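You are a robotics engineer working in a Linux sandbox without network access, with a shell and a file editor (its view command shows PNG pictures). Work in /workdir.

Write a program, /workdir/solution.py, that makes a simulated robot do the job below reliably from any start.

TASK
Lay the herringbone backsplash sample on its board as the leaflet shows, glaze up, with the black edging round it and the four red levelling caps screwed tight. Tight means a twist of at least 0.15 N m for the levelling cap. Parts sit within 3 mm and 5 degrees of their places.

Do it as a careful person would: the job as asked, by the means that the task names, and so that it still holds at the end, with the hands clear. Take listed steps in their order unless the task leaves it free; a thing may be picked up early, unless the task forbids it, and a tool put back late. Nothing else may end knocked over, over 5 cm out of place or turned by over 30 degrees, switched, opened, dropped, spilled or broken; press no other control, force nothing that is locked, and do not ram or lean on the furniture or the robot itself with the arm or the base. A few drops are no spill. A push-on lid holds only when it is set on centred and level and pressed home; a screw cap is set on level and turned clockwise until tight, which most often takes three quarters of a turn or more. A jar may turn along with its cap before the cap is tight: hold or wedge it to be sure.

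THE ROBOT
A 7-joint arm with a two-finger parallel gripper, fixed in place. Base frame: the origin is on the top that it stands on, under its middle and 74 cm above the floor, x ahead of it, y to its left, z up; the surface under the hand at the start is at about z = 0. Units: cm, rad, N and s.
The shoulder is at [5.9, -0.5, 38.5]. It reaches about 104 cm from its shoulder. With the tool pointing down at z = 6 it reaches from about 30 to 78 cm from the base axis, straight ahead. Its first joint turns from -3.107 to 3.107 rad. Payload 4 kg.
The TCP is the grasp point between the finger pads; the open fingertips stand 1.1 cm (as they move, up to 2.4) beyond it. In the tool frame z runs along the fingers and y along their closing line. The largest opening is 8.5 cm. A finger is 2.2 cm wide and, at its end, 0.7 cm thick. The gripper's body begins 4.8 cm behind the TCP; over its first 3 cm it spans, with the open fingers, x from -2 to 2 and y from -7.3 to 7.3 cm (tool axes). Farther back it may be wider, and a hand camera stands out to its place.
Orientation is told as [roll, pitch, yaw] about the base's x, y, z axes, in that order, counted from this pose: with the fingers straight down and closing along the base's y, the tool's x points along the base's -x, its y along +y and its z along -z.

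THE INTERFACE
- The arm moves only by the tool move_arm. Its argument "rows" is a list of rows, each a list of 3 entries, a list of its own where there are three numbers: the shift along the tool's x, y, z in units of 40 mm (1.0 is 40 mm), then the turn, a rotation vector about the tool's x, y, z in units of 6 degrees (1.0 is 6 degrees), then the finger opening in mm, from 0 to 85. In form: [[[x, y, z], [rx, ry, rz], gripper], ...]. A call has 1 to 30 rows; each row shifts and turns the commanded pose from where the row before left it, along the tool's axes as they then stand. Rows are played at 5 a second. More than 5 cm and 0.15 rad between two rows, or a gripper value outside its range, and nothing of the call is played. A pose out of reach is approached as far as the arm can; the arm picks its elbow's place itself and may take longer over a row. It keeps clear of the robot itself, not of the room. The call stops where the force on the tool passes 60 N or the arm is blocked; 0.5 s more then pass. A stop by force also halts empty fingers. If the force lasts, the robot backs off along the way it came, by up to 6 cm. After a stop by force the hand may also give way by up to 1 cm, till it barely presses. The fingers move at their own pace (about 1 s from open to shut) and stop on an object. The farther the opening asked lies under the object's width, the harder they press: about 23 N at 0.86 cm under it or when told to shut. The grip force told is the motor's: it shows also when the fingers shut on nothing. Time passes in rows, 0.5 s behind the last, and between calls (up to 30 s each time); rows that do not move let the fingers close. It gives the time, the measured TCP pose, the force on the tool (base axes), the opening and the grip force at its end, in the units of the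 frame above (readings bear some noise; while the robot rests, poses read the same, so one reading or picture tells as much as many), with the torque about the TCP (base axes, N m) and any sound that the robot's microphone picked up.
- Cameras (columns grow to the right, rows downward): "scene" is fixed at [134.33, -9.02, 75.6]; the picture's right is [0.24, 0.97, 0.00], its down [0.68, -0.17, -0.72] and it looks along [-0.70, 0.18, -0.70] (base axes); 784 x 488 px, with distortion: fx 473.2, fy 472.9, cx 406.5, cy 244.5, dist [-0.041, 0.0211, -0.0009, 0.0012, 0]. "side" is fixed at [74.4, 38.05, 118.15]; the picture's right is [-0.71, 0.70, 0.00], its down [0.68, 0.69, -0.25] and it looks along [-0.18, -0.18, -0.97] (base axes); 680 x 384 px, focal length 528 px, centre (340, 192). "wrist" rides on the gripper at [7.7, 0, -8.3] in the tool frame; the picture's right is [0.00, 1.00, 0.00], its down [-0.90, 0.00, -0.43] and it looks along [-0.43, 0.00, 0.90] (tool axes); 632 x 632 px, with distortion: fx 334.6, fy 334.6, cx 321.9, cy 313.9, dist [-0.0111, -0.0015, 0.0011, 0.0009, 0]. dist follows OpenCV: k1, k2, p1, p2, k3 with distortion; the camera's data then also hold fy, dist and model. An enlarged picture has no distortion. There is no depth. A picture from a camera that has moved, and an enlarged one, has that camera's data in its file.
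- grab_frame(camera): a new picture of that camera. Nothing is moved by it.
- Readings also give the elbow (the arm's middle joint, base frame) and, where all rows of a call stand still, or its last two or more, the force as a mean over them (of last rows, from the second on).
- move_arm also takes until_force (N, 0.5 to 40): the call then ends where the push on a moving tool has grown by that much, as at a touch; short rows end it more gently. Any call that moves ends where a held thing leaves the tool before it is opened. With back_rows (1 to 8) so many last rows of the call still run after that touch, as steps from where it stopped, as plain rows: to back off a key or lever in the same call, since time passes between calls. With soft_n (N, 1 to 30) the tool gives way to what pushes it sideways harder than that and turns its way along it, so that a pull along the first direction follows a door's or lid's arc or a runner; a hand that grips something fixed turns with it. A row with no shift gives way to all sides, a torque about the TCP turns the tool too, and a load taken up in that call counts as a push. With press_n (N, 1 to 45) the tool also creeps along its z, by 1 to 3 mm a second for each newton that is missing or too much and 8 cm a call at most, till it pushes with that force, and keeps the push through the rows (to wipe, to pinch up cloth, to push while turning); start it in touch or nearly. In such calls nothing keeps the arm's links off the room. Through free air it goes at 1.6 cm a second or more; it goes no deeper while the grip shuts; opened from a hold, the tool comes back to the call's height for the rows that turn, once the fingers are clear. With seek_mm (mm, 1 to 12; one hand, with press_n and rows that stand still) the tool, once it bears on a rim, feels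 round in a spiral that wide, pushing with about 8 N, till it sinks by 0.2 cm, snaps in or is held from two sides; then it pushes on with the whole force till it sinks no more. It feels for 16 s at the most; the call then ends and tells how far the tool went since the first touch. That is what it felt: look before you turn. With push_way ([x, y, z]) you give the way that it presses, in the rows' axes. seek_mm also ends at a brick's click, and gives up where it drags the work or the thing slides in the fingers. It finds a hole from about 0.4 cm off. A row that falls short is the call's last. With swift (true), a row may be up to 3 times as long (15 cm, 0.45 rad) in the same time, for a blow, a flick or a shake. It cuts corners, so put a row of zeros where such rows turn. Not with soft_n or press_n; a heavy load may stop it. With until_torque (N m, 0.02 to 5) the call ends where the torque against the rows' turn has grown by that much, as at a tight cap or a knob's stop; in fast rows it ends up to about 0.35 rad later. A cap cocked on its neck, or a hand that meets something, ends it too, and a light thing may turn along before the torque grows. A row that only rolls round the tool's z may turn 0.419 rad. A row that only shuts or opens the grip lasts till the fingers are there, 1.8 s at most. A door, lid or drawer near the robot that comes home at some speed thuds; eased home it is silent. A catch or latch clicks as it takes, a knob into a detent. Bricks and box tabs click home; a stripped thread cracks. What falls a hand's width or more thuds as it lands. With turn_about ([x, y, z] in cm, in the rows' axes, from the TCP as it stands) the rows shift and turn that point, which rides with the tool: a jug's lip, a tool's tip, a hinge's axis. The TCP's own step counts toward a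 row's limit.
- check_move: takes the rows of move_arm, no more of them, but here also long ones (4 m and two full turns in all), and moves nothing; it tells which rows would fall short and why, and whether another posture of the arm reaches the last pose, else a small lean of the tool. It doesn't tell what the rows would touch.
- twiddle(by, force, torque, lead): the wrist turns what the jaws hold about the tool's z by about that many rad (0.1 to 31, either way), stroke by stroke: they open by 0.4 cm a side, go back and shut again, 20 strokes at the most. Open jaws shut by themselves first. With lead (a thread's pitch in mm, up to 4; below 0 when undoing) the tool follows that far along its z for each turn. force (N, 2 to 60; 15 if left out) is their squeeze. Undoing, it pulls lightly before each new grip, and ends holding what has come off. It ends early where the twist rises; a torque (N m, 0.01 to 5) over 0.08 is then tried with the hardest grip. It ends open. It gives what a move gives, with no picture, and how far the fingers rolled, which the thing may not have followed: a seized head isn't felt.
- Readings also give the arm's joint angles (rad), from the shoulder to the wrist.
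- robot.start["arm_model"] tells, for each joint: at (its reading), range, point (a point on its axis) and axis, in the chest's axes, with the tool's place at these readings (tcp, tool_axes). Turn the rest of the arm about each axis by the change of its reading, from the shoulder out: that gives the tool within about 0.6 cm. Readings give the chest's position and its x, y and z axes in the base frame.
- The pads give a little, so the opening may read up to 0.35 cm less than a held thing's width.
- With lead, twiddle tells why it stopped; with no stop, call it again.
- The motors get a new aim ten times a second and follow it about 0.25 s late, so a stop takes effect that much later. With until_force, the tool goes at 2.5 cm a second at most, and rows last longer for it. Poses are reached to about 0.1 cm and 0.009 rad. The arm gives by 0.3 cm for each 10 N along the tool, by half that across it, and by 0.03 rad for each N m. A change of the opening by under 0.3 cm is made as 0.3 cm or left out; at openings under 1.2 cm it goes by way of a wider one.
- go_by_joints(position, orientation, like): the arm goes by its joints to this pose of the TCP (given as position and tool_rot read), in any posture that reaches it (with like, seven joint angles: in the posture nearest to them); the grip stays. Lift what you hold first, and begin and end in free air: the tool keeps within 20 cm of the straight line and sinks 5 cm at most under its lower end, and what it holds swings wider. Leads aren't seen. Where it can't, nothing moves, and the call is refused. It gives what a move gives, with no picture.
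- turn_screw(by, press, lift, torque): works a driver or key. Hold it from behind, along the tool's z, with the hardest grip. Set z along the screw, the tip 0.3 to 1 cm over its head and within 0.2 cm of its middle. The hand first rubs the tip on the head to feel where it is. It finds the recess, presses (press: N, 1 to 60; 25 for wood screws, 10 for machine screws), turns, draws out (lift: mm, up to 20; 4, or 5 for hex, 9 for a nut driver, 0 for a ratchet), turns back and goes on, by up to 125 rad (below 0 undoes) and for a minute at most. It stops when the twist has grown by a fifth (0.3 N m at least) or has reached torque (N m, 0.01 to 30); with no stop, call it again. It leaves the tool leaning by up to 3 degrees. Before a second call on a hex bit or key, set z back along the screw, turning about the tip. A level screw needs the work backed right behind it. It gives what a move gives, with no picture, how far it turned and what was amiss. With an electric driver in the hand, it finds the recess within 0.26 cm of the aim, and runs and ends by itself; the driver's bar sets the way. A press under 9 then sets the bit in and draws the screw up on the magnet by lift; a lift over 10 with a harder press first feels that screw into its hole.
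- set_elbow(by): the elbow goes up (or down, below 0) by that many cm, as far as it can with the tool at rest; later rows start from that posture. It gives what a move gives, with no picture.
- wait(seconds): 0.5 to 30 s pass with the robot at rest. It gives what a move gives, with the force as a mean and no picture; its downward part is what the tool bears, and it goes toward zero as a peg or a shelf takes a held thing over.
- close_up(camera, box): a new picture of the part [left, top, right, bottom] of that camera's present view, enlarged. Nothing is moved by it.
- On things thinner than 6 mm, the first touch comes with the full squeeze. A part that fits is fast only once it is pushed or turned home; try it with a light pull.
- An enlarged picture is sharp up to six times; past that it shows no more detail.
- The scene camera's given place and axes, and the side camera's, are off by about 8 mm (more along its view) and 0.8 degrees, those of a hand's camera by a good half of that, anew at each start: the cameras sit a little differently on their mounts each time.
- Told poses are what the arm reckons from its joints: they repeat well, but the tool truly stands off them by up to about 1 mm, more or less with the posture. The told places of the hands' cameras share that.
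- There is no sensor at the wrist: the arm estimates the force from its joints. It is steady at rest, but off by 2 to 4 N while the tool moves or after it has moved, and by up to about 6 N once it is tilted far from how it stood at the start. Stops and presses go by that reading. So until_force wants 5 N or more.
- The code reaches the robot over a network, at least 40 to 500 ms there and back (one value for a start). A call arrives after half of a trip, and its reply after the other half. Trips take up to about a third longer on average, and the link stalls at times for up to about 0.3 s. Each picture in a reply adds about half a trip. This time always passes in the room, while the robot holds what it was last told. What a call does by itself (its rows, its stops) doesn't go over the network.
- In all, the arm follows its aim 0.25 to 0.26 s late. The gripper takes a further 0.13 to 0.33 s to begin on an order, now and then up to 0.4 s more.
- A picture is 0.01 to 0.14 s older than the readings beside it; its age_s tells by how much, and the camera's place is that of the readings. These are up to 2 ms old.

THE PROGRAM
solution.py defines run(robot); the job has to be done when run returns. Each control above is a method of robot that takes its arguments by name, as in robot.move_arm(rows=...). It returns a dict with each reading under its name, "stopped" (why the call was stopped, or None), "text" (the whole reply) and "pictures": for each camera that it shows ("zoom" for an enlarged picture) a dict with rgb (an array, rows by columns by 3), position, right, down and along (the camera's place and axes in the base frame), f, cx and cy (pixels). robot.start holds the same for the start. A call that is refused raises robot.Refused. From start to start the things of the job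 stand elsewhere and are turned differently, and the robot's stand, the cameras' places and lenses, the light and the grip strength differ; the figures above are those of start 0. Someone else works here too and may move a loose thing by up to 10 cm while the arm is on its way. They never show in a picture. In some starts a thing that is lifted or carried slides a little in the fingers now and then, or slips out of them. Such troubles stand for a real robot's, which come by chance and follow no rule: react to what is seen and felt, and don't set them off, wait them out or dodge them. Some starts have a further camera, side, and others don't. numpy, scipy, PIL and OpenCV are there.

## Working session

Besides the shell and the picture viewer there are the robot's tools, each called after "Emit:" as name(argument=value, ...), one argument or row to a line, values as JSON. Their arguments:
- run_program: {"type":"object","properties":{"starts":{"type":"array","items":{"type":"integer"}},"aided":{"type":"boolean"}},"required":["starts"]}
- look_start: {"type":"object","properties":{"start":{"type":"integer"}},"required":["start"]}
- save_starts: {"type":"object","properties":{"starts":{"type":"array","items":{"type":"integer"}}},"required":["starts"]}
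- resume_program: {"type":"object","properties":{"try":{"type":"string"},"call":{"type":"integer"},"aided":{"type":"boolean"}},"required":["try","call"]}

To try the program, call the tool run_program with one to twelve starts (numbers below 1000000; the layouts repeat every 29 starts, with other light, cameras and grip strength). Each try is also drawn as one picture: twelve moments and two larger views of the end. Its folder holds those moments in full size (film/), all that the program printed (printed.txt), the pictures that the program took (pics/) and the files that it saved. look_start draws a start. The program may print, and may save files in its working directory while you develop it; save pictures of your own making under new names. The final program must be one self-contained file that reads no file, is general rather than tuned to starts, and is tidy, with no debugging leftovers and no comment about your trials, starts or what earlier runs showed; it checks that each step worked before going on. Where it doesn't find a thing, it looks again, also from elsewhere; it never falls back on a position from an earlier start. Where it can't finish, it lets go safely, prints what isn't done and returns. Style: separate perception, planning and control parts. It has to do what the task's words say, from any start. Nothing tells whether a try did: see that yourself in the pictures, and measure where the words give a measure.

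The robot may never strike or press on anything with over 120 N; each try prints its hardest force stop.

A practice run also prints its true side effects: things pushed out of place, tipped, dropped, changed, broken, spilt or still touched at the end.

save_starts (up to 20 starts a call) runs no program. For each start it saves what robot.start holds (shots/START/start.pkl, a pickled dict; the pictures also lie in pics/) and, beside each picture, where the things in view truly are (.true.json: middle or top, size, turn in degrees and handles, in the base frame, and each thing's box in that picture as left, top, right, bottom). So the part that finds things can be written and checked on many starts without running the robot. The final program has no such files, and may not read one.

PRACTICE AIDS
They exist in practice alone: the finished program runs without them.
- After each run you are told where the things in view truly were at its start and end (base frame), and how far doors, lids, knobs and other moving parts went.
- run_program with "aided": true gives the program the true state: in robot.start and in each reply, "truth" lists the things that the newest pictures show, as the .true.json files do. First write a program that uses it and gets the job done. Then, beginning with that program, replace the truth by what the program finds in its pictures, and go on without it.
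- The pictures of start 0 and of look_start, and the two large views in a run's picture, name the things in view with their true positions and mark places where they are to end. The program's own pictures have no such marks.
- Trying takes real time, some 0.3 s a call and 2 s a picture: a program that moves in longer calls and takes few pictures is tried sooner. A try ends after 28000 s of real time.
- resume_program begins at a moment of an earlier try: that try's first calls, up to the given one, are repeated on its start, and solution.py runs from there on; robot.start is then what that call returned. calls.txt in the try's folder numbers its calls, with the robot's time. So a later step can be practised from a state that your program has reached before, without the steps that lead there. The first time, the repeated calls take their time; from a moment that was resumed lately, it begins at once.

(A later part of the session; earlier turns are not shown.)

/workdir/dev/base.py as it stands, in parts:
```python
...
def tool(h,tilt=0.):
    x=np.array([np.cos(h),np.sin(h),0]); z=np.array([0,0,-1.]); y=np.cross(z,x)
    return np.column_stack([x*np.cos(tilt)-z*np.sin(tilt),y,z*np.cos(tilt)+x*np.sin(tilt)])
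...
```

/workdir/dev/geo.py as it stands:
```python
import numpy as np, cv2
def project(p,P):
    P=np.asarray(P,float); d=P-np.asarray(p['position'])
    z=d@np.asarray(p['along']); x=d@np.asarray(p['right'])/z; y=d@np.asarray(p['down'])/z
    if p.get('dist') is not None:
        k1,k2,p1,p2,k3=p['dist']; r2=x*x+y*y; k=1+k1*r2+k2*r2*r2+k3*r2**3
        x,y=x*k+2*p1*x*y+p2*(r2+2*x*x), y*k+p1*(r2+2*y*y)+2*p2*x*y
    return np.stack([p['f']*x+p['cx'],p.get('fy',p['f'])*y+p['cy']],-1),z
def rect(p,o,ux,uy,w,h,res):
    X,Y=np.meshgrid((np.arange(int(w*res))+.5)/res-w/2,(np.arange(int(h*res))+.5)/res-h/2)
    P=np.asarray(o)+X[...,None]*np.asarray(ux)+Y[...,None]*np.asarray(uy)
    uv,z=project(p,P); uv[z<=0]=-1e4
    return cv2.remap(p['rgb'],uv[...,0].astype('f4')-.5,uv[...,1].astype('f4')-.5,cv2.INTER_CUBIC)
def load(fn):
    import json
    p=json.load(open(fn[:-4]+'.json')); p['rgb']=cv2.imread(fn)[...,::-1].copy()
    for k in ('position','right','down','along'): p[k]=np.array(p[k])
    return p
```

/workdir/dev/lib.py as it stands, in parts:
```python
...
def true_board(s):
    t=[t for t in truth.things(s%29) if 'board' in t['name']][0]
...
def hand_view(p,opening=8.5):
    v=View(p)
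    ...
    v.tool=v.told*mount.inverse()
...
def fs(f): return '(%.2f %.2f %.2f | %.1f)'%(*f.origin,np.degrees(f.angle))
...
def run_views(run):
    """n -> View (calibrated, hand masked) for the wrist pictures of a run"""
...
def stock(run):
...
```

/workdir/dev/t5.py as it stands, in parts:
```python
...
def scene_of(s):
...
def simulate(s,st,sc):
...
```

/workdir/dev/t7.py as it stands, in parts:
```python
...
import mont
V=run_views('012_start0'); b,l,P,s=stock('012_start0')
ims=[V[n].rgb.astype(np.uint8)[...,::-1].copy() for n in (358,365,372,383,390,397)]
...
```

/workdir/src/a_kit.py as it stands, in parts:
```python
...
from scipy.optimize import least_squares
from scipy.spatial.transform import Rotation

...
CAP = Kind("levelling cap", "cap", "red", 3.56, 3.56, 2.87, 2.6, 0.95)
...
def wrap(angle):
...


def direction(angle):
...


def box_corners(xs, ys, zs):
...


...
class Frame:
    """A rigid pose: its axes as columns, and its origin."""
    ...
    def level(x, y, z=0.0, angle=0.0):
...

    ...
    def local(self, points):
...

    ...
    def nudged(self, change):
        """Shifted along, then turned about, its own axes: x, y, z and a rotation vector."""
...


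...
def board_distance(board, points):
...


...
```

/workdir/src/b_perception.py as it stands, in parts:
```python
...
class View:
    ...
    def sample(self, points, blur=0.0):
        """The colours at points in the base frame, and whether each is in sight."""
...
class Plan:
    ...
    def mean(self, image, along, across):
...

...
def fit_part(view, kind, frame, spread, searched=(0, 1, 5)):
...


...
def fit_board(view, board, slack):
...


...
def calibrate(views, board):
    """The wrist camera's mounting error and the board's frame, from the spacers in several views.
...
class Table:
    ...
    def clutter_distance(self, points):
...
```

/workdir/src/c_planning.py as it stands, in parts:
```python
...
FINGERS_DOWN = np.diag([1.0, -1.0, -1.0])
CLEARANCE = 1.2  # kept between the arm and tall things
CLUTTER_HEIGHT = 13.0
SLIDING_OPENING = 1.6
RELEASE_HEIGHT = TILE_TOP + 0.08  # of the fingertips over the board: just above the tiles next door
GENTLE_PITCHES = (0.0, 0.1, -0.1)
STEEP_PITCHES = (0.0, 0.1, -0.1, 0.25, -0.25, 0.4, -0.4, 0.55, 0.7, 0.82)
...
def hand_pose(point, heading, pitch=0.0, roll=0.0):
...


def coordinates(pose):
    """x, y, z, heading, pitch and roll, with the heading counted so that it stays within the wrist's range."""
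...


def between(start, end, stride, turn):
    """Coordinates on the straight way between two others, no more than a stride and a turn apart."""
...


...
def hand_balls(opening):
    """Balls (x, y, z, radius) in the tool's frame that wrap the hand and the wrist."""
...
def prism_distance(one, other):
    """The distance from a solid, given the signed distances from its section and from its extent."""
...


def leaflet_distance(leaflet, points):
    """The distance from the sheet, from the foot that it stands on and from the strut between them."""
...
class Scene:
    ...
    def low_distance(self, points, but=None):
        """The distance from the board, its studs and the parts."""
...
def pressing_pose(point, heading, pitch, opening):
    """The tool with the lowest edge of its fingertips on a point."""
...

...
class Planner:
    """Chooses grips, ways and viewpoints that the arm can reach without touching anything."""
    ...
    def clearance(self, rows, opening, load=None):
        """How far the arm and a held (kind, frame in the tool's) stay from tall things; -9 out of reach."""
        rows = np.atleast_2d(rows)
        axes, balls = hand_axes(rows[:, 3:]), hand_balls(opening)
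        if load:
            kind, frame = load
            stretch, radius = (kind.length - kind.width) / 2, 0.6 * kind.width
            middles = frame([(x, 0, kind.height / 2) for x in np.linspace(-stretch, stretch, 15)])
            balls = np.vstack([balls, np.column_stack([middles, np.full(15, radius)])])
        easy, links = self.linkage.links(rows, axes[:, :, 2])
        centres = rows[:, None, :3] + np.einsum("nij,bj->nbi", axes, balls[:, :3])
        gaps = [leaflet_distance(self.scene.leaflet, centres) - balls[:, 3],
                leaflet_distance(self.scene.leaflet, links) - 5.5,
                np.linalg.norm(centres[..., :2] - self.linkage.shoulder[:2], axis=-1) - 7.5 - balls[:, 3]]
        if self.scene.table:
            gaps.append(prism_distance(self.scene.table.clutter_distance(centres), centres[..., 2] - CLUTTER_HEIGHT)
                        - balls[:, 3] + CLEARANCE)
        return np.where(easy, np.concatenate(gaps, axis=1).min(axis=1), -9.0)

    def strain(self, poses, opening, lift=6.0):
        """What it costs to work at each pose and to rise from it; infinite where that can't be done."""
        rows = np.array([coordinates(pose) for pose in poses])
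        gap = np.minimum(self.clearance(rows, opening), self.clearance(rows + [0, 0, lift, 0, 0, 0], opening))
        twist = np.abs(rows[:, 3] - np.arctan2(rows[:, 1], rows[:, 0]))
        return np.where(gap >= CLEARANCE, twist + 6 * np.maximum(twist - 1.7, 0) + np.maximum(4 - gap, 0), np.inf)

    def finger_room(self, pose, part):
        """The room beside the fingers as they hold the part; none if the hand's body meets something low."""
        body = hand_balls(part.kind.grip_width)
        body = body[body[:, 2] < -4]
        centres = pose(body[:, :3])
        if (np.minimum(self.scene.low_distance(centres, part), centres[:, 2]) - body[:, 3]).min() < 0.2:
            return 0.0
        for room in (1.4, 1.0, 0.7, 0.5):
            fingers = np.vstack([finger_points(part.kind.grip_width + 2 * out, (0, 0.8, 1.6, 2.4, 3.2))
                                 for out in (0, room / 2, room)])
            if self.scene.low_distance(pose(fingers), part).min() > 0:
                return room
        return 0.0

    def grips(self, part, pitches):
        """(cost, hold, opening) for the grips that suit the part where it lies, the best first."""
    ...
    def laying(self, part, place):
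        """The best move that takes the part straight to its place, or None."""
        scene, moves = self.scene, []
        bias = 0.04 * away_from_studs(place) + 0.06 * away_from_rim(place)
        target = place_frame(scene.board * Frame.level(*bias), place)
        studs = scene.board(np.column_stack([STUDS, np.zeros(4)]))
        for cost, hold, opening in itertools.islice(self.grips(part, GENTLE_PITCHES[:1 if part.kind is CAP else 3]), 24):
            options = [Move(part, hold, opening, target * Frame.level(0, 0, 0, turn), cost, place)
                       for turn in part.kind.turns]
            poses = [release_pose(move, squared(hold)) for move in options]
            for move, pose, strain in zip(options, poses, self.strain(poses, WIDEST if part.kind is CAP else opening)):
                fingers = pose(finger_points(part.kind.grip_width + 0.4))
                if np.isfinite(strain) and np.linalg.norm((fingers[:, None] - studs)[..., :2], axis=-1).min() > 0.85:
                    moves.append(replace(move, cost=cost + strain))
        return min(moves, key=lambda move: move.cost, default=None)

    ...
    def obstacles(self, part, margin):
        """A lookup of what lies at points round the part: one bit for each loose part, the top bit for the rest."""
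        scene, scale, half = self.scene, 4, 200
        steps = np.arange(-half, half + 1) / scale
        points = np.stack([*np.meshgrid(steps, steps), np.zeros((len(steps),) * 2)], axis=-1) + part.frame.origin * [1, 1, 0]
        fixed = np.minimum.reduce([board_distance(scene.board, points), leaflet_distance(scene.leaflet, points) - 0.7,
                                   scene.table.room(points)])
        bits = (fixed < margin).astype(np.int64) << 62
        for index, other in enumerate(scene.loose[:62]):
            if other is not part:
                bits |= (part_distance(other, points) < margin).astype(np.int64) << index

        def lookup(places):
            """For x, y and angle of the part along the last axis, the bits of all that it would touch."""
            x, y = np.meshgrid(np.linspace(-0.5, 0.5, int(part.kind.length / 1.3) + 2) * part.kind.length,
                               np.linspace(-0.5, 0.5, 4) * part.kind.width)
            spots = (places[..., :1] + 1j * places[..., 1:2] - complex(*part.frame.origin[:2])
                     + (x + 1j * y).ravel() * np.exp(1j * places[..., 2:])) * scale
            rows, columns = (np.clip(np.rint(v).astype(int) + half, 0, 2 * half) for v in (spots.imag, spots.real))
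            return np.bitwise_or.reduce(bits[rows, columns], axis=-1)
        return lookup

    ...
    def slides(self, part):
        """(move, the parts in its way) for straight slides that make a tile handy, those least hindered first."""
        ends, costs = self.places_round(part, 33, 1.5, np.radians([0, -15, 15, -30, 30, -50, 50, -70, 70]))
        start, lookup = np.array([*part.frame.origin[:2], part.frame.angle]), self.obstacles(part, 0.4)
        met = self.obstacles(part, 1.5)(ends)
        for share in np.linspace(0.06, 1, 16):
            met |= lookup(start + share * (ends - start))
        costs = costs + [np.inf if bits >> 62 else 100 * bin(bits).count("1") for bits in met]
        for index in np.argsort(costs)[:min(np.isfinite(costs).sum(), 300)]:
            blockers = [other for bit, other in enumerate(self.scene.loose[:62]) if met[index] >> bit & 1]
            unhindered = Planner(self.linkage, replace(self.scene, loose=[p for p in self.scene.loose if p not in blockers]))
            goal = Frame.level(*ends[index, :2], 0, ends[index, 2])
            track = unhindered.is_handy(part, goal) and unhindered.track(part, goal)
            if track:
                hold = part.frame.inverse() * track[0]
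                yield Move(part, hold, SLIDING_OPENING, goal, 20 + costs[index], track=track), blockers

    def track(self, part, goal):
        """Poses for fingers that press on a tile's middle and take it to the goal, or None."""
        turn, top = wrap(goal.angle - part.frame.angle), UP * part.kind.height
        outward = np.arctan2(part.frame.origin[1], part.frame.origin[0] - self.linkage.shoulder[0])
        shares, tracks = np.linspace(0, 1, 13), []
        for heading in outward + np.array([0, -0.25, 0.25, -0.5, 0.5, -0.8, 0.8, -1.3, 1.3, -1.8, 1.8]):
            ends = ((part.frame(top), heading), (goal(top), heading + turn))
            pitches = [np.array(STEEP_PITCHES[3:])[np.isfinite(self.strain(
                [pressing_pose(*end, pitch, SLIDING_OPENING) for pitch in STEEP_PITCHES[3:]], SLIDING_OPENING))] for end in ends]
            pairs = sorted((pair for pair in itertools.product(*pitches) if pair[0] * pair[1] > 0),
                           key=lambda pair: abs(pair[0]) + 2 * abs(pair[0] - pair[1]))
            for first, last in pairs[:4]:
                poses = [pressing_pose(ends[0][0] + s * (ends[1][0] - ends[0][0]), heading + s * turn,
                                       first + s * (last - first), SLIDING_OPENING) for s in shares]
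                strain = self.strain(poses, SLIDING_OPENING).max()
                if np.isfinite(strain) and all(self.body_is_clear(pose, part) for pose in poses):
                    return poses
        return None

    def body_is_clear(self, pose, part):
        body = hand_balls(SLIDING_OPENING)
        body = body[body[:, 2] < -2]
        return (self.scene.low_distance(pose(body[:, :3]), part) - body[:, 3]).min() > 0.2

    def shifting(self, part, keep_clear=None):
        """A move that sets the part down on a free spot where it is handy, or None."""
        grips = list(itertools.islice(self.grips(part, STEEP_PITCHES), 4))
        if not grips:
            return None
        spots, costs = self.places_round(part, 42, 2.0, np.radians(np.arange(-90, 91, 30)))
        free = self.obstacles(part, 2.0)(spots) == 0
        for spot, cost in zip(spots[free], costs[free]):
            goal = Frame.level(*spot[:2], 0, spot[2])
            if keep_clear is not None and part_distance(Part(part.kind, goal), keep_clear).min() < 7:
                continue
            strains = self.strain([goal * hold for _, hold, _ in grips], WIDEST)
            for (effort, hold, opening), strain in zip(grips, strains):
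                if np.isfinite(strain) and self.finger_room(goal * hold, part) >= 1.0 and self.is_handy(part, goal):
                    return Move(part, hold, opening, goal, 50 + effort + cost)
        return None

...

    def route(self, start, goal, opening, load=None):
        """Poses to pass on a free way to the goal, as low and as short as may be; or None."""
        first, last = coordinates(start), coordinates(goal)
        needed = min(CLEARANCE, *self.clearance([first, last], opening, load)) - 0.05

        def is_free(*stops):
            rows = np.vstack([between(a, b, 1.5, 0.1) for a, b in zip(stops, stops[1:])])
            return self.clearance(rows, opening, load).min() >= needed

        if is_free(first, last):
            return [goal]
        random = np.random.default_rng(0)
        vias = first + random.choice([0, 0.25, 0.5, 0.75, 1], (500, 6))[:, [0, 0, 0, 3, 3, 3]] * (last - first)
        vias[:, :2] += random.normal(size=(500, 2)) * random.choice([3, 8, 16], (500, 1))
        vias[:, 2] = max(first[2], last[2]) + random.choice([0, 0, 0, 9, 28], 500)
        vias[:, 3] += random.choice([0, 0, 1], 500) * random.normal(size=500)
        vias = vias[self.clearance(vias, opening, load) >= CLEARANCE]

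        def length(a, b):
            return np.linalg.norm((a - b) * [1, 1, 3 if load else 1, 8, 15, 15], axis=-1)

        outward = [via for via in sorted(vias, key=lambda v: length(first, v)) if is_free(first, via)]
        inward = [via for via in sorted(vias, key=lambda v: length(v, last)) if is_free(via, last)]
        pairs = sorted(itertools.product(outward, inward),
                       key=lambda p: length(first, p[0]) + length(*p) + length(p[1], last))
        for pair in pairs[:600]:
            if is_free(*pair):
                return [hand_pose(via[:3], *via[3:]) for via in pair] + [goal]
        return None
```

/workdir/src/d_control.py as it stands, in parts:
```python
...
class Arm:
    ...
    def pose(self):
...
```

```bash
cd /workdir/dev; cat > t8.py <<'EOF'
from lib import *
run=sys.argv[1]
err=stock('012_start0')[3]['error']
files=sorted(glob.glob(f'/workdir/runs/{run}/pics/*_wrist.png'))
ims=[]
for f in files:
    v=hand_view(geo.load(f),4.0); v.camera=v.told.nudged(err)
    fit=fit_part(v,CAP,Frame.level(56.14,8.29,2.6),(0.3,0.3,0.2,0.01,0.01,0))
    # plan view at the cap's top and flange
    row=[]
    for z in (2.6+2.87,3.1):
        g=np.linspace(-2.3,2.3,200); X,Y=np.meshgrid(g,-g)
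        P=np.stack([X+56.14,Y+8.29,0*X+z],-1)
        c,s=v.sample(P); row.append(np.clip(c*1.5,0,255).astype(np.uint8)[...,::-1])
    im=np.vstack(row).copy(); cv2.putText(im,os.path.basename(f)[:3],(2,14),0,.5,(0,255,255),1); ims.append(im)
    print(os.path.basename(f),fs(fit.frame),fit.support)
while len(ims)%6: ims.append(ims[0]*0)
cv2.imwrite('/workdir/dev/o.png',np.vstack([np.hstack(ims[i:i+6]) for i in range(0,len(ims),6)]))
EOF
python3 t8.py 014_start0
```

```text
498_wrist.png (56.07 8.32 2.51 | 0.0) 0.9545454545454546
500_wrist.png (56.04 8.35 2.46 | 0.0) 0.8636363636363636
502_wrist.png (56.12 8.35 2.50 | 0.0) 0.8636363636363636
504_wrist.png (56.22 8.32 2.53 | -0.0) 0.9565217391304348
507_wrist.png (56.24 8.25 2.53 | -0.0) 1.0
509_wrist.png (56.24 8.24 2.50 | -0.0) 1.0
511_wrist.png (56.22 8.27 2.53 | -0.0) 1.0
514_wrist.png (56.25 8.24 2.46 | -0.0) 1.0
518_wrist.png (56.26 8.25 2.51 | -0.0) 1.0
522_wrist.png (56.23 8.26 2.49 | -0.0) 1.0
526_wrist.png (56.23 8.29 2.52 | -0.0) 1.0
530_wrist.png (56.25 8.27 2.52 | -0.0) 1.0
```

View /workdir/dev/o.png

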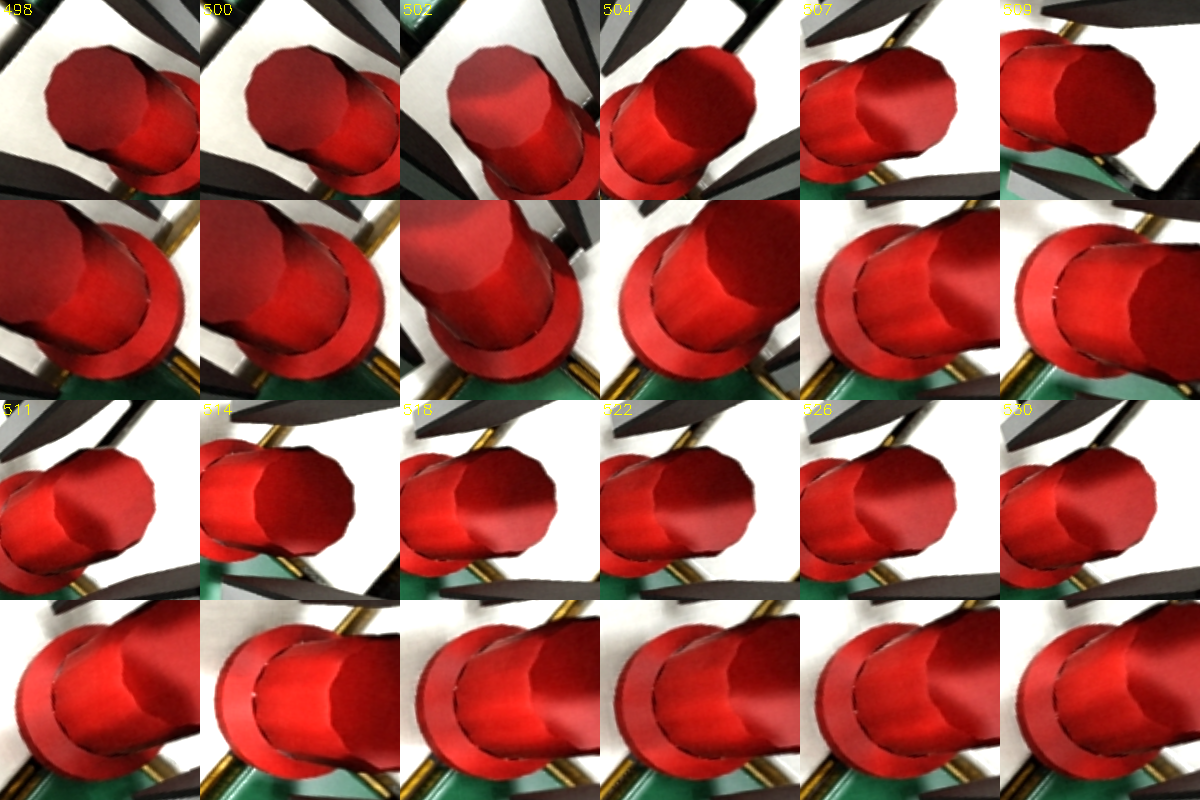

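```bash
cd /workdir/dev; cat > t9.py <<'EOF'
from lib import *
run=sys.argv[1]
err=stock('012_start0')[3]['error']
files=sorted(glob.glob(f'/workdir/runs/{run}/pics/*_wrist.png'))
for f in files:
    v=hand_view(geo.load(f),4.0); v.camera=v.told.nudged(err)
    fit=fit_part(v,CAP,Frame.level(56.14,8.29,2.6),(0.3,0.3,0.2,0.01,0.01,0))
    c=fit.frame([0,0,2.87]); e=v.camera.origin-c; a0=np.arctan2(-e[1],-e[0])
    A=a0+np.linspace(-1.3,1.3,130); R=np.linspace(1.0,1.6,61)
    P=c+np.stack([np.cos(A)[:,None]*R,np.sin(A)[:,None]*R,0*A[:,None]*R],-1)
    col,s=v.sample(P); red=np.clip((col[...,0]-col[...,1])/(col[...,0]+col[...,1]+10),0,1); 
    g=col[...,1]; lo=g[:,:6].mean(1,keepdims=True); hi=g[:,-6:].mean(1,keepdims=True)
    r=1.0+0.01*(1-np.clip((g-lo)/(hi-lo+1e-3),0,1)).sum(1); ok=((hi-lo)[:,0]>80)
    res=[]
    for n in (10,12,14,16):
        M=np.column_stack([np.ones_like(A),np.cos(A),np.sin(A),np.cos(2*A),np.sin(2*A),np.cos(n*A),np.sin(n*A)])
        x=np.linalg.lstsq(M[ok],r[ok],rcond=None)[0]; res.append('n%d amp %.3f ph %.3f'%(n,np.hypot(x[-2],x[-1]),(np.arctan2(x[-1],x[-2])/n)%(2*np.pi/n)))
    print(os.path.basename(f)[:3],ok.sum(),*res)
EOF
python3 t9.py 014_start0
```

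```text
498 130 n10 amp 0.004 ph 0.017 n12 amp 0.020 ph 0.383 n14 amp 0.007 ph 0.271 n16 amp 0.003 ph 0.233
500 130 n10 amp 0.004 ph 0.599 n12 amp 0.020 ph 0.388 n14 amp 0.008 ph 0.277 n16 amp 0.002 ph 0.186
502 130 n10 amp 0.003 ph 0.612 n12 amp 0.023 ph 0.372 n14 amp 0.007 ph 0.215 n16 amp 0.002 ph 0.181
504 119 n10 amp 0.010 ph 0.481 n12 amp 0.016 ph 0.336 n14 amp 0.010 ph 0.292 n16 amp 0.013 ph 0.365
507 123 n10 amp 0.005 ph 0.408 n12 amp 0.022 ph 0.330 n14 amp 0.010 ph 0.310 n16 amp 0.002 ph 0.317
509 119 n10 amp 0.003 ph 0.235 n12 amp 0.019 ph 0.318 n14 amp 0.013 ph 0.252 n16 amp 0.002 ph 0.139
511 118 n10 amp 0.022 ph 0.252 n12 amp 0.031 ph 0.360 n14 amp 0.015 ph 0.198 n16 amp 0.018 ph 0.347
514 130 n10 amp 0.004 ph 0.439 n12 amp 0.024 ph 0.313 n14 amp 0.008 ph 0.278 n16 amp 0.003 ph 0.264
518 130 n10 amp 0.003 ph 0.360 n12 amp 0.022 ph 0.331 n14 amp 0.010 ph 0.330 n16 amp 0.002 ph 0.300
522 130 n10 amp 0.005 ph 0.352 n12 amp 0.023 ph 0.331 n14 amp 0.008 ph 0.333 n16 amp 0.002 ph 0.254
526 123 n10 amp 0.005 ph 0.427 n12 amp 0.020 ph 0.331 n14 amp 0.007 ph 0.318 n16 amp 0.003 ph 0.361
530 117 n10 amp 0.009 ph 0.334 n12 amp 0.019 ph 0.357 n14 amp 0.011 ph 0.298 n16 amp 0.005 ph 0.034
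```

```bash
cd /workdir
grep "fit_board" runs/012_start0/log.txt | cut -c1-140; cd dev; python3 t5.py 20 7 10 26
```

```text
   = fit_board view43 (53.61 17.66 -0.00|139.3) 0.200 -> Fit(53.56 17.59 -0.00|139.4) s1.00/0.77 
   = fit_board view72 (53.61 17.66 -0.00|139.3) 0.200 -> Fit(53.63 17.62 -0.00|139.6) s0.95/0.55 
   = fit_board view95 (53.61 17.66 -0.00|139.3) 0.200 -> Fit(53.63 17.65 -0.00|139.3) s1.00/0.77 
   = fit_board view132 (53.61 17.66 -0.00|139.3) 0.200 -> Fit(53.54 17.63 -0.00|139.3) s0.94/0.40 
   = fit_board view178 (53.61 17.66 -0.00|139.3) 0.200 -> Fit(53.61 17.68 -0.00|139.3) s1.00/0.73 
   = fit_board view212 (53.61 17.66 -0.00|139.3) 0.200 -> Fit(53.50 17.68 -0.00|139.4) s1.00/0.50 
   = fit_board view233 (53.61 17.66 -0.00|139.3) 0.200 -> Fit(53.62 17.63 -0.00|139.3) s1.00/0.63 
   = fit_board view254 (53.61 17.66 -0.00|139.3) 0.200 -> Fit(53.54 17.74 -0.00|139.4) s1.00/0.50 
   = fit_board view275 (53.61 17.66 -0.00|139.3) 0.200 -> Fit(53.69 17.69 -0.00|139.3) s1.00/0.85 
   = fit_board view296 (53.61 17.66 -0.00|139.3) 0.200 -> Fit(53.56 17.76 -0.00|139.2) s1.00/0.47 
   = fit_board view326 (53.61 17.66 -0.00|139.3) 0.200 -> Fit(53.58 17.77 -0.00|139.3) s0.88/0.40 
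   = fit_board view351 (53.61 17.66 -0.00|139.3) 0.200 -> Fit(53.51 17.61 -0.00|139.4) s1.00/0.50 
   = fit_board view372 (53.61 17.66 -0.00|139.3) 0.200 -> Fit(53.57 17.77 -0.00|139.2) s1.00/0.90 
   = fit_board view397 (53.61 17.66 -0.00|139.3) 0.200 -> Fit(53.52 17.59 -0.00|139.4) s0.96/0.62 
   = fit_board view421 (53.61 17.66 -0.00|139.3) 0.200 -> Fit(53.64 17.67 -0.00|139.3) s1.00/0.57 
   = fit_board view451 (53.61 17.66 -0.00|139.3) 0.200 -> Fit(53.54 17.68 -0.00|139.3) s1.00/0.97 
20 . S14 . . S21 . FAIL(white tile ['(101.80 -8.70 0.00 | 127.0)']) . .~ . . . S18 . . . . . . . . M(levelling cap -0.10) . 31s
7 .p S13 . . S29 . M(green tile -0.00) S10 . . . . . . .NOROUTE2 . . . . . . . . 8s
10 .p M(white tile 0.55)~ .~ . M(white tile 0.82)~ .NOROUTE2 M(green tile -0.00)~ S22 . . .~ . . . S12 . . . . . . . . . 12s
26 . . . . . . .~ . . . . . .NOROUTE2 . .p . . . M(levelling cap 0.10) . 5s
```

```bash
cd /workdir/dev; cat > t10.py <<'EOF'
from lib import *
run='012_start0'; V=run_views(run); b,l,parts,s=stock(run)
ov=[V[n] for n in s['views']]; cl=[V[n] for n in V.ns if n>max(s['views'])][:3]
err,b2,ag=calibrate(cl+ov,b); print(err.round(4),s['error'].round(4),fs(b),fs(b2),ag)
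hov=[int(m[1]) for m in re.finditer(r'hold_in  view(\d+)',open(f'/workdir/runs/{run}/log.txt').read())]
for n in hov:
    v=V[n]
    if board_distance(b,v.tool.origin)>0: continue
    o=[]
    for e,B in ((s['error'],b),(err,b2)):
        v.camera=v.told.nudged(e); f=fit_board(v,B,0.25); p=B.local(v.tool.origin)
        o.append('d %s %.2f s%.2f/%.2f'%((B.local(f.frame(p))-p)[:2].round(2),np.degrees(f.frame.angle-B.angle),f.support,f.sighted))
    print(n,p[:2].round(1),*o,sep=' | ')
EOF
python3 t10.py
```

```text
[-0.3614 -0.0916 -0.05   -0.0051 -0.0085 -0.0004] [-0.3776 -0.1062 -0.0506 -0.0059 -0.0071 -0.0055] (53.61 17.66 -0.00 | 139.3) (53.62 17.66 -0.00 | 139.0) 224
36 | [-11.2  -0. ] | d [-0.01  0.06] -0.02 s1.00/0.50 | d [-0.01  0.01] -0.01 s1.00/0.50
65 | [ 5.1 -7.3] | d [ 0.01 -0.  ] 0.02 s1.00/0.50 | d [0.06 0.04] 0.02 s1.00/0.50
88 | [ 0.1 -8.2] | d [0.06 0.  ] -0.00 s1.00/0.33 | d [0.09 0.01] -0.01 s1.00/0.33
125 | [-5.2  3.2] | d [-0.02  0.16] -0.02 s0.71/0.23 | d [-0.04  0.13] -0.04 s0.71/0.23
171 | [11.1 -0.9] | d [-0.01 -0.03] -0.03 s1.00/0.40 | d [0.   0.04] -0.00 s1.00/0.40
205 | [-0.  8.] | d [ 0.13 -0.  ] -0.12 s0.25/0.07 | d [ 0.08 -0.  ] -0.08 s0.25/0.07
226 | [-10.2  -8.6] | d [-0.05 -0.14] -0.02 s0.62/0.80 | d [ 0.  -0.2] -0.01 s0.62/0.80
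247 | [-2.5 -2.5] | d [-0.   -0.03] -0.03 s1.00/0.13 | d [-0.   -0.04] -0.00 s1.00/0.13
268 | [11.  -8.2] | d [-0.04 -0.03] 0.05 s1.00/0.30 | d [0.01 0.04] 0.06 s1.00/0.30
289 | [2.4 2.4] | d [-0.    0.05] 0.05 s0.60/0.17 | d [-0.    0.06] 0.04 s0.60/0.17
319 | [10.1  8.6] | d [ 0.12 -0.03] 0.03 s0.71/0.35 | d [0.07 0.02] 0.03 s0.71/0.35
344 | [-11.1   8.4] | d [0.03 0.13] 0.01 s0.88/0.27 | d [-0.01  0.07] 0.00 s0.88/0.27
365 | [-0.1 11.7] | d [-0.01  0.03] 0.04 s1.00/0.20 | d [-0.01  0.02] 0.05 s1.00/0.20
390 | [-14.4   0.1] | d [0.01 0.07] -0.01 s1.00/0.40 | d [0.02 0.  ] 0.01 s1.00/0.40
414 | [14.4  0.5] | d [ 0.02 -0.07] -0.01 s1.00/0.40 | d [0.03 0.02] 0.02 s1.00/0.40
438 | [-8.2  5.3] | d [0.04 0.  ] -0.02 s1.00/0.23 | d [0.02 0.  ] -0.01 s1.00/0.23
```

```bash
cd /workdir/dev; cat > t11.py <<'EOF'
from t5 import *
r0=Planner.route
def route(self,start,goal,opening,load=None):
    w=r0(self,start,goal,opening,load)
    if w is None:
        a,b=coordinates(start),coordinates(goal); print('NOROUTE',a.round(2),b.round(2),self.clearance([a,b],opening,load),load and load[0].name,fs(self.scene.leaflet))
        print(' line',self.clearance(between(a,b,4,.3),opening,load).round(1))
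        for q in (a,b): print(' up',self.clearance(q+np.outer(np.arange(0,40,4),[0,0,1,0,0,0]),opening,load).round(1))
    return w
Planner.route=route
for s in map(int,sys.argv[1:]): simulate(s,*scene_of(s))
EOF
python3 t11.py 7 10 26
```

```text
NOROUTE [ 60.02 -29.74   7.49  -1.06  -0.     0.  ] [44.47 17.56  7.49 -0.79 -0.    0.  ] [ 5.28855919 11.33136666] green tile (43.47 -0.18 0.00 | 48.1)
 line [ 5.3  1.7 -1.1 -2.6 -3.2 -1.8 -0.2  1.5  3.1  4.7  6.4  8.   9.7 11.3]
 up [ 5.3  4.2  3.7  3.6  4.   4.9  6.2  8.4 11.4 14.7]
 up [11.3 13.3 15.3 17.3 19.3 21.3 23.3 23.8 24.1 24.3]
7 .p S13 . . S29 . M(green tile -0.00) S10 . . . . . . .NOROUTE2 . . . . . . . . 7s
NOROUTE [ 71.05 -29.53   7.49   0.23  -0.     0.  ] [58.83 14.45  7.49  0.79 -0.    0.  ] [9.4610527  9.31726833] white tile (50.12 0.32 0.00 | 43.9)
 line [ 9.5  7.   3.8  0.3 -2.9 -1.4  0.1  1.6  3.1  4.7  6.2  7.8  9.3]
 up [ 9.5 10.   9.7  9.6 -9.  -9.  -9.  -9.  -9.  -9. ]
 up [ 9.3 11.3 13.3 15.3 17.3 19.3 21.3 22.6 22.8 22.9]
10 .p M(white tile 0.55)~ .~ . M(white tile 0.82)~ .NOROUTE2 M(green tile -0.00)~ S22 . . .~ . . . S12 . . . . . . . . . 12s
NOROUTE [30.8  47.6   7.87  0.1  -0.    0.  ] [39.36  2.99  7.87  1.55 -0.    0.  ] [16.19972457  6.33674534] long edging (33.05 4.78 0.00 | -0.4)
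 line [16.2 13.1 10.   6.   2.5 -1.  -3.  -2.9 -1.1  0.8  2.9  5.   6.3]
 up [16.2 16.8 17.7 18.7 19.6 19.4 19.8 20.9 21.9 22. ]
 up [ 6.3  8.3 10.3 12.3 14.3 16.3 18.3 19.7 19.7 19.7]
26 . . . . . . .~ . . . . . .NOROUTE2 . .p . . . M(levelling cap 0.10) . 5s
```

```bash
cd /workdir; python3 - <<'EOF'
import re
p='src/c_planning.py'; s=open(p).read()
a=s.index('    def route(self'); 
s=s[:a]+'''    def route(self, start, goal, opening, load=None):
        """Poses to pass on a free way to the goal, as low and as short as may be; or None."""
        first, last = coordinates(start), coordinates(goal)
        roomy = min(CLEARANCE, *self.clearance([first, last], opening, load))
        for needed, count in ((roomy, 600), (roomy, 2000), (min(roomy, LEAST_CLEARANCE), 2000)):
            def is_free(a, b):
                return self.clearance(between(a, b, 1.5, 0.1), opening, load).min() > needed - 0.05

            if is_free(first, last):
                return [goal]
            stops = self.roadmap_way(first, last, count, needed, opening, load)
            way, at = [], 0
            while stops and at < len(stops) - 1:
                at = max(i for i in range(at + 1, len(stops)) if i == at + 1 or is_free(stops[at], stops[i]))
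                way.append(hand_pose(stops[at][:3], *stops[at][3:]))
            if way:
                return way
        return None

    def roadmap_way(self, first, last, count, needed, opening, load):
        """The shortest free chain through coordinates that are strewn round the straight way; or None."""
        random = np.random.default_rng(count)
        shares = np.clip(random.uniform(-0.2, 1.2, (count, 2)), 0, 1)
        nodes = first + shares[:, [0, 0, 0, 1, 0, 0]] * (last - first)
        nodes[:, :2] += random.normal(size=(count, 2)) * random.choice([3, 8, 16], (count, 1))
        nodes[:, 3] += random.normal(size=count) * random.choice([0, 0.6], count)
        leans = random.choice([0, 0, 0, 0.25, -0.25], count)
        nodes[:, 4] += leans
        nodes[:, 2] += random.choice([0, 0, 0, 0, 9, 19, 29], count) + np.abs(leans) * (load[0].length if load else 4)
        nodes = np.vstack([first, last, nodes[self.clearance(nodes, opening, load) > needed]])
        scaled = nodes * [1, 1, 1, 10, 20, 20]
        lengths, near = (found[:, 1:] for found in cKDTree(scaled).query(scaled, min(13, len(nodes))))
        rows = np.linspace(nodes[:, None], nodes[near], 10)[1:-1].reshape(-1, 6)
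        gaps = np.concatenate([self.clearance(chunk, opening, load) for chunk in np.array_split(rows, 8)])
        one, slot = np.nonzero(gaps.reshape(8, *near.shape).min(axis=0) > needed - 0.05)
        heights = nodes[one, 2] + nodes[near[one, slot], 2]
        costs = lengths[one, slot] * (heights if load else 1) + 1e-6
        graph = csr_matrix((costs, (one, near[one, slot])), shape=(len(nodes),) * 2)
        onward, chain = dijkstra(graph, directed=False, indices=1, return_predecessors=True)[1], [0]
        while chain[-1] not in (1, -9999):
            chain.append(onward[chain[-1]])
        return list(nodes[chain]) if chain[-1] == 1 else None
'''
a=s.index('    def track(self'); b=s.index('    def shifting(self')
s=s[:a]+'''    def track(self, part, goal):
        """Poses for fingers that press on a tile, if need be near its end, and take it to the goal; or None."""
        turn, stretch = wrap(goal.angle - part.frame.angle), (part.kind.length - part.kind.width) / 2
        outward = np.arctan2(part.frame.origin[1], part.frame.origin[0] - self.linkage.shoulder[0])
        near_end = -np.sign(part.frame.axes[:, 0] @ direction(outward)) * (stretch + 0.8)
        pitches = np.array([*STEEP_PITCHES[3:], 0.95])
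        for along, swing in itertools.product((0, near_end), (0, -0.25, 0.25, -0.5, 0.5, -0.8, 0.8, -1.3, 1.3)):
            ends = np.array([[*frame([along, 0, part.kind.height]), outward + swing + turned]
                             for frame, turned in ((part.frame, 0), (goal, turn))])
            usable = [pitches[np.isfinite(self.strain([pressing_pose(end[:3], end[3], pitch, SLIDING_OPENING)
                                                       for pitch in pitches], SLIDING_OPENING, 4))] for end in ends]
            pairs = sorted((pair for pair in itertools.product(*usable) if pair[0] * pair[1] > 0),
                           key=lambda pair: abs(pair[0]) + 2 * abs(pair[0] - pair[1]))
            for pair in pairs[:4]:
                poses = [pressing_pose(row[:3], *row[3:], SLIDING_OPENING)
                         for row in np.linspace(*np.column_stack([ends, pair]), 13)]
                if (np.isfinite(self.strain(poses, SLIDING_OPENING, 4).max())
                        and all(self.body_is_clear(pose, part, SLIDING_OPENING) for pose in poses)):
                    return poses
        return None

'''+s[b:]
a=s.index('    def finger_room(self'); b=s.index('        for room in (1.4')
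s=s[:a]+'''    def body_is_clear(self, pose, part, opening):
        """Whether the hand behind its fingers stays off the table, the board and the other parts."""
        body = hand_balls(opening)
        body = body[body[:, 2] < -2]
        centres = pose(body[:, :3])
        return (np.minimum(self.scene.low_distance(centres, part), centres[:, 2]) - body[:, 3]).min() > 0.2

    def finger_room(self, pose, part):
        """The room beside the fingers as they hold the part; none if the hand's body meets something low."""
        if not self.body_is_clear(pose, part, part.kind.grip_width):
            return 0.0
'''+s[b:]
s=s.replace('''            gaps.append(prism_distance(self.scene.table.clutter_distance(centres), centres[..., 2] - CLUTTER_HEIGHT)
                        - balls[:, 3] + CLEARANCE)
''','''            clutter = prism_distance(self.scene.table.clutter_distance(centres), centres[..., 2] - CLUTTER_HEIGHT)
            gaps.append(np.maximum(clutter - balls[:, 3] + CLEARANCE, LEAST_CLEARANCE + 0.01))
''')
s=s.replace('''        return np.where(gap >= CLEARANCE, twist + 6 * np.maximum(twist - 1.7, 0) + np.maximum(4 - gap, 0), np.inf)
''','''        cost = twist + 6 * np.maximum(twist - 1.7, 0) + np.maximum(4 - gap, 0) + 25 * (gap < CLEARANCE)
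        return np.where(gap >= LEAST_CLEARANCE, cost, np.inf)
''')
s=s.replace('''CLEARANCE = 1.2  # kept between the arm and tall things
''','''CLEARANCE = 1.2  # kept between the arm and tall things
LEAST_CLEARANCE = 0.9  # where there is no other way; patches that may be mere marks on the table count as this
''')
s=s.replace('''        points = np.stack([*np.meshgrid(steps, steps), np.zeros((len(steps),) * 2)], axis=-1) + part.frame.origin * [1, 1, 0]
''','''        points = box_corners(steps, steps, (0,)).reshape(len(steps), -1, 3) + part.frame.origin * [1, 1, 0]
''').replace('''for v in (spots.imag, spots.real))''','''for v in (spots.real, spots.imag))''')
s=s.replace('''            unhindered = Planner(self.linkage, replace(self.scene, loose=[p for p in self.scene.loose if p not in blockers]))
''','''            others = [other for other in self.scene.loose if other not in blockers]
            unhindered = Planner(self.linkage, replace(self.scene, loose=others))
''')
s=s.replace('''        for cost, hold, opening in itertools.islice(self.grips(part, GENTLE_PITCHES[:1 if part.kind is CAP else 3]), 24):
''','''        pitches = (0.0,) if part.kind is CAP else GENTLE_PITCHES
        for cost, hold, opening in itertools.islice(self.grips(part, pitches), 24):
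''')
open(p,'w').write(s)
p='src/a_kit.py'; s=open(p).read()
s=s.replace('''from scipy.spatial.transform''','''from scipy.sparse import csr_matrix
from scipy.sparse.csgraph import dijkstra
from scipy.spatial import cKDTree
from scipy.spatial.transform''')
open(p,'w').write(s)
EOF
cd dev; nproc; time (seq 0 28 | xargs -P 4 -n 4 python3 t5.py)
```

```text
2
8 . . . . . S34 . . . . .p S2 .~ . . . . . . . . 6s
12 . . . . . . . . . . . . .~ . . . . M(levelling cap 0.10) . M(levelling cap -0.25) . 7s
4 . S8 . . S18 . S13 . . . . . . S8 . . . . . . . . ? 11s
0 . S10 . . S14 . S20 . . . .~ . . S8 . . . . . . . . M(levelling cap -0.40) . 12s
9 . S11 . . S15 . S17 . . . . . . . . . . . . . . M(levelling cap -0.10) . 9s
13 . . . . . . . . . . . . . . . . . . . 6s
5 . . . . S12 . . .~ . . . . . . . . . . . . 7s
14 . .p . S17 . S22 . . . . . . S16 . . . . . . . . M(levelling cap -0.25) . 8s
1 . S10 . . S14 . S24 . . . . . .~ S8 . . . . . . . . M(levelling cap -0.10) . 13s
6 . . . .p S10 . . . . . .~ S3 . . . . . . . . . 8s
10 .p M(white tile 0.55) .~ . M(white tile 0.82)~ .~ M(green tile -0.00)~ S22 . . .~ . . . S12 . . . . . . . . . 19s
2 . .p . S12 . S14 . . . . . .~ . .p . . . . . . ? 9s
15 . S12 . . S24 . S24 . . . . . . S8 . . . . . . . . . 12s
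3 . .p . S19 . S21 . . . . . . S12 . . . . . . . . M(levelling cap -0.25) . 8s
7 .p S13 . . S29 . M(green tile -0.00) S10 . . . . . . .~ . . . . . . . . 17s
11 . S9 . . S13 . S21 . . . . . . .p . . . . . . . . 12s
16 . .p . S10 . S19 . . . . . . S3 . . . . . . . . . 9s
20 . S14 . . S21 . S28 . . .~ . . . S18 . . . . . . . . M(levelling cap -0.10) . 12s
24 . . . S11 . M(white tile 0.25) . . . . . . .~ . . . . . . . M(levelling cap -0.25) . 12s
28 . S12 . . S18 . S20 . . . . . .~ S8 . . . . . . . . M(levelling cap -0.25) . 13s
17 . S9 . . S14 . S26 . . . . . . .~ . . . . . . . . 13s
21 . . . . S9 . . . . . .~ S15 . .~ . . . . . . . 9s
25 . M(white tile 0.40) . . M(white tile 0.82)~ .~ M(green tile -0.00) S12 . . . . . .~ . . . . . . . . . 10s
18 . S10 . . S10 . S20 . . .~ . . . . . . . . . . . M(levelling cap -0.10) . 9s
26 . . . . . . .~ . . . . . .~ . .p . . . M(levelling cap 0.10) . 7s
22 . .p . S28 . M(white tile 0.82)~ .~ . . . . . S10 . .~ . . . . . . . 9s
19 . . . . S16 . . . . . .~ . . . . . . . . . 5s
27 . . . . . . .~ . . . . . . . . . . . . 4s
23 . . . . S9 . . . . . .~ . . . . . . . . . 3s
real	1m42.599s
user	3m14.057s
sys	0m4.639s
```

```bash
cd /workdir/dev; cat > t12.py <<'EOF'
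from lib import *
L=pickle.load(open('leafs.pkl','rb'))
for s in range(29):
    b=true_board(s); l=L[s][2]; l=Frame.level(l[0],l[1],0,l[2]); B=hand_balls(4.0); o=[]
    for x,y in STUDS:
        p=b([x,y,6.1]); o.append(min((leaflet_distance(l,hand_pose(p,h)(B[:,:3]))-B[:,3]).min() for h in np.linspace(0,6.28,40)))
    print(s,np.round(o,1),round(np.linalg.norm(b.origin[:2]-[5.9,0]),1),end=' | ')
EOF
python3 t12.py
```

```text
0 [11.   9.5 20.3 18.8] 50.8 | 1 [ 9.1  8.2 18.4 17.5] 55.2 | 2 [11.5 10.7 20.8 20. ] 49.4 | 3 [11.7  9.2 20.9 18.6] 52.2 | 4 [11.3 11.2 20.6 20.5] 52.2 | 5 [11.4  9.9 20.7 19.2] 49.0 | 6 [10.2  7.9 19.5 17.2] 48.6 | 7 [11.9 12.6 21.2 22. ] 52.2 | 8 [ 9.7 11.2 19.1 20.5] 42.4 | 9 [10.3 11.9 19.6 21.2] 50.7 | 10 [10.3 10.  19.6 19.3] 55.4 | 11 [12.4 12.2 21.8 21.5] 50.9 | 12 [ 7.7  6.8 17.  16.1] 45.4 | 13 [11.4 10.7 20.7 20.1] 45.2 | 14 [10.6 11.1 20.  20.5] 50.6 | 15 [11.5 12.6 20.8 22. ] 52.2 | 16 [17.7 17.2  8.4  7.9] 49.0 | 17 [12.6 14.2 21.9 23.4] 52.9 | 18 [ 9.1  8.7 18.5 18. ] 52.3 | 19 [ 9.8  9.9 19.1 19.2] 47.4 | 20 [24.4 10.4 24.1 10.1] 55.5 | 21 [10.  10.6 19.4 19.9] 49.9 | 22 [ 7.2  8.5 16.5 17.8] 56.4 | 23 [12.  14.2 21.2 23.5] 52.8 | 24 [ 7.6 21.6  7.4 21.4] 51.1 | 25 [ 9.7 10.7 19.  20. ] 56.9 | 26 [ 9.   9.1 18.3 18.5] 45.2 | 27 [ 9.1  8.5 18.4 17.9] 44.1 | 28 [ 6.5  7.9 15.8 17.2] 55.7 | 
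```

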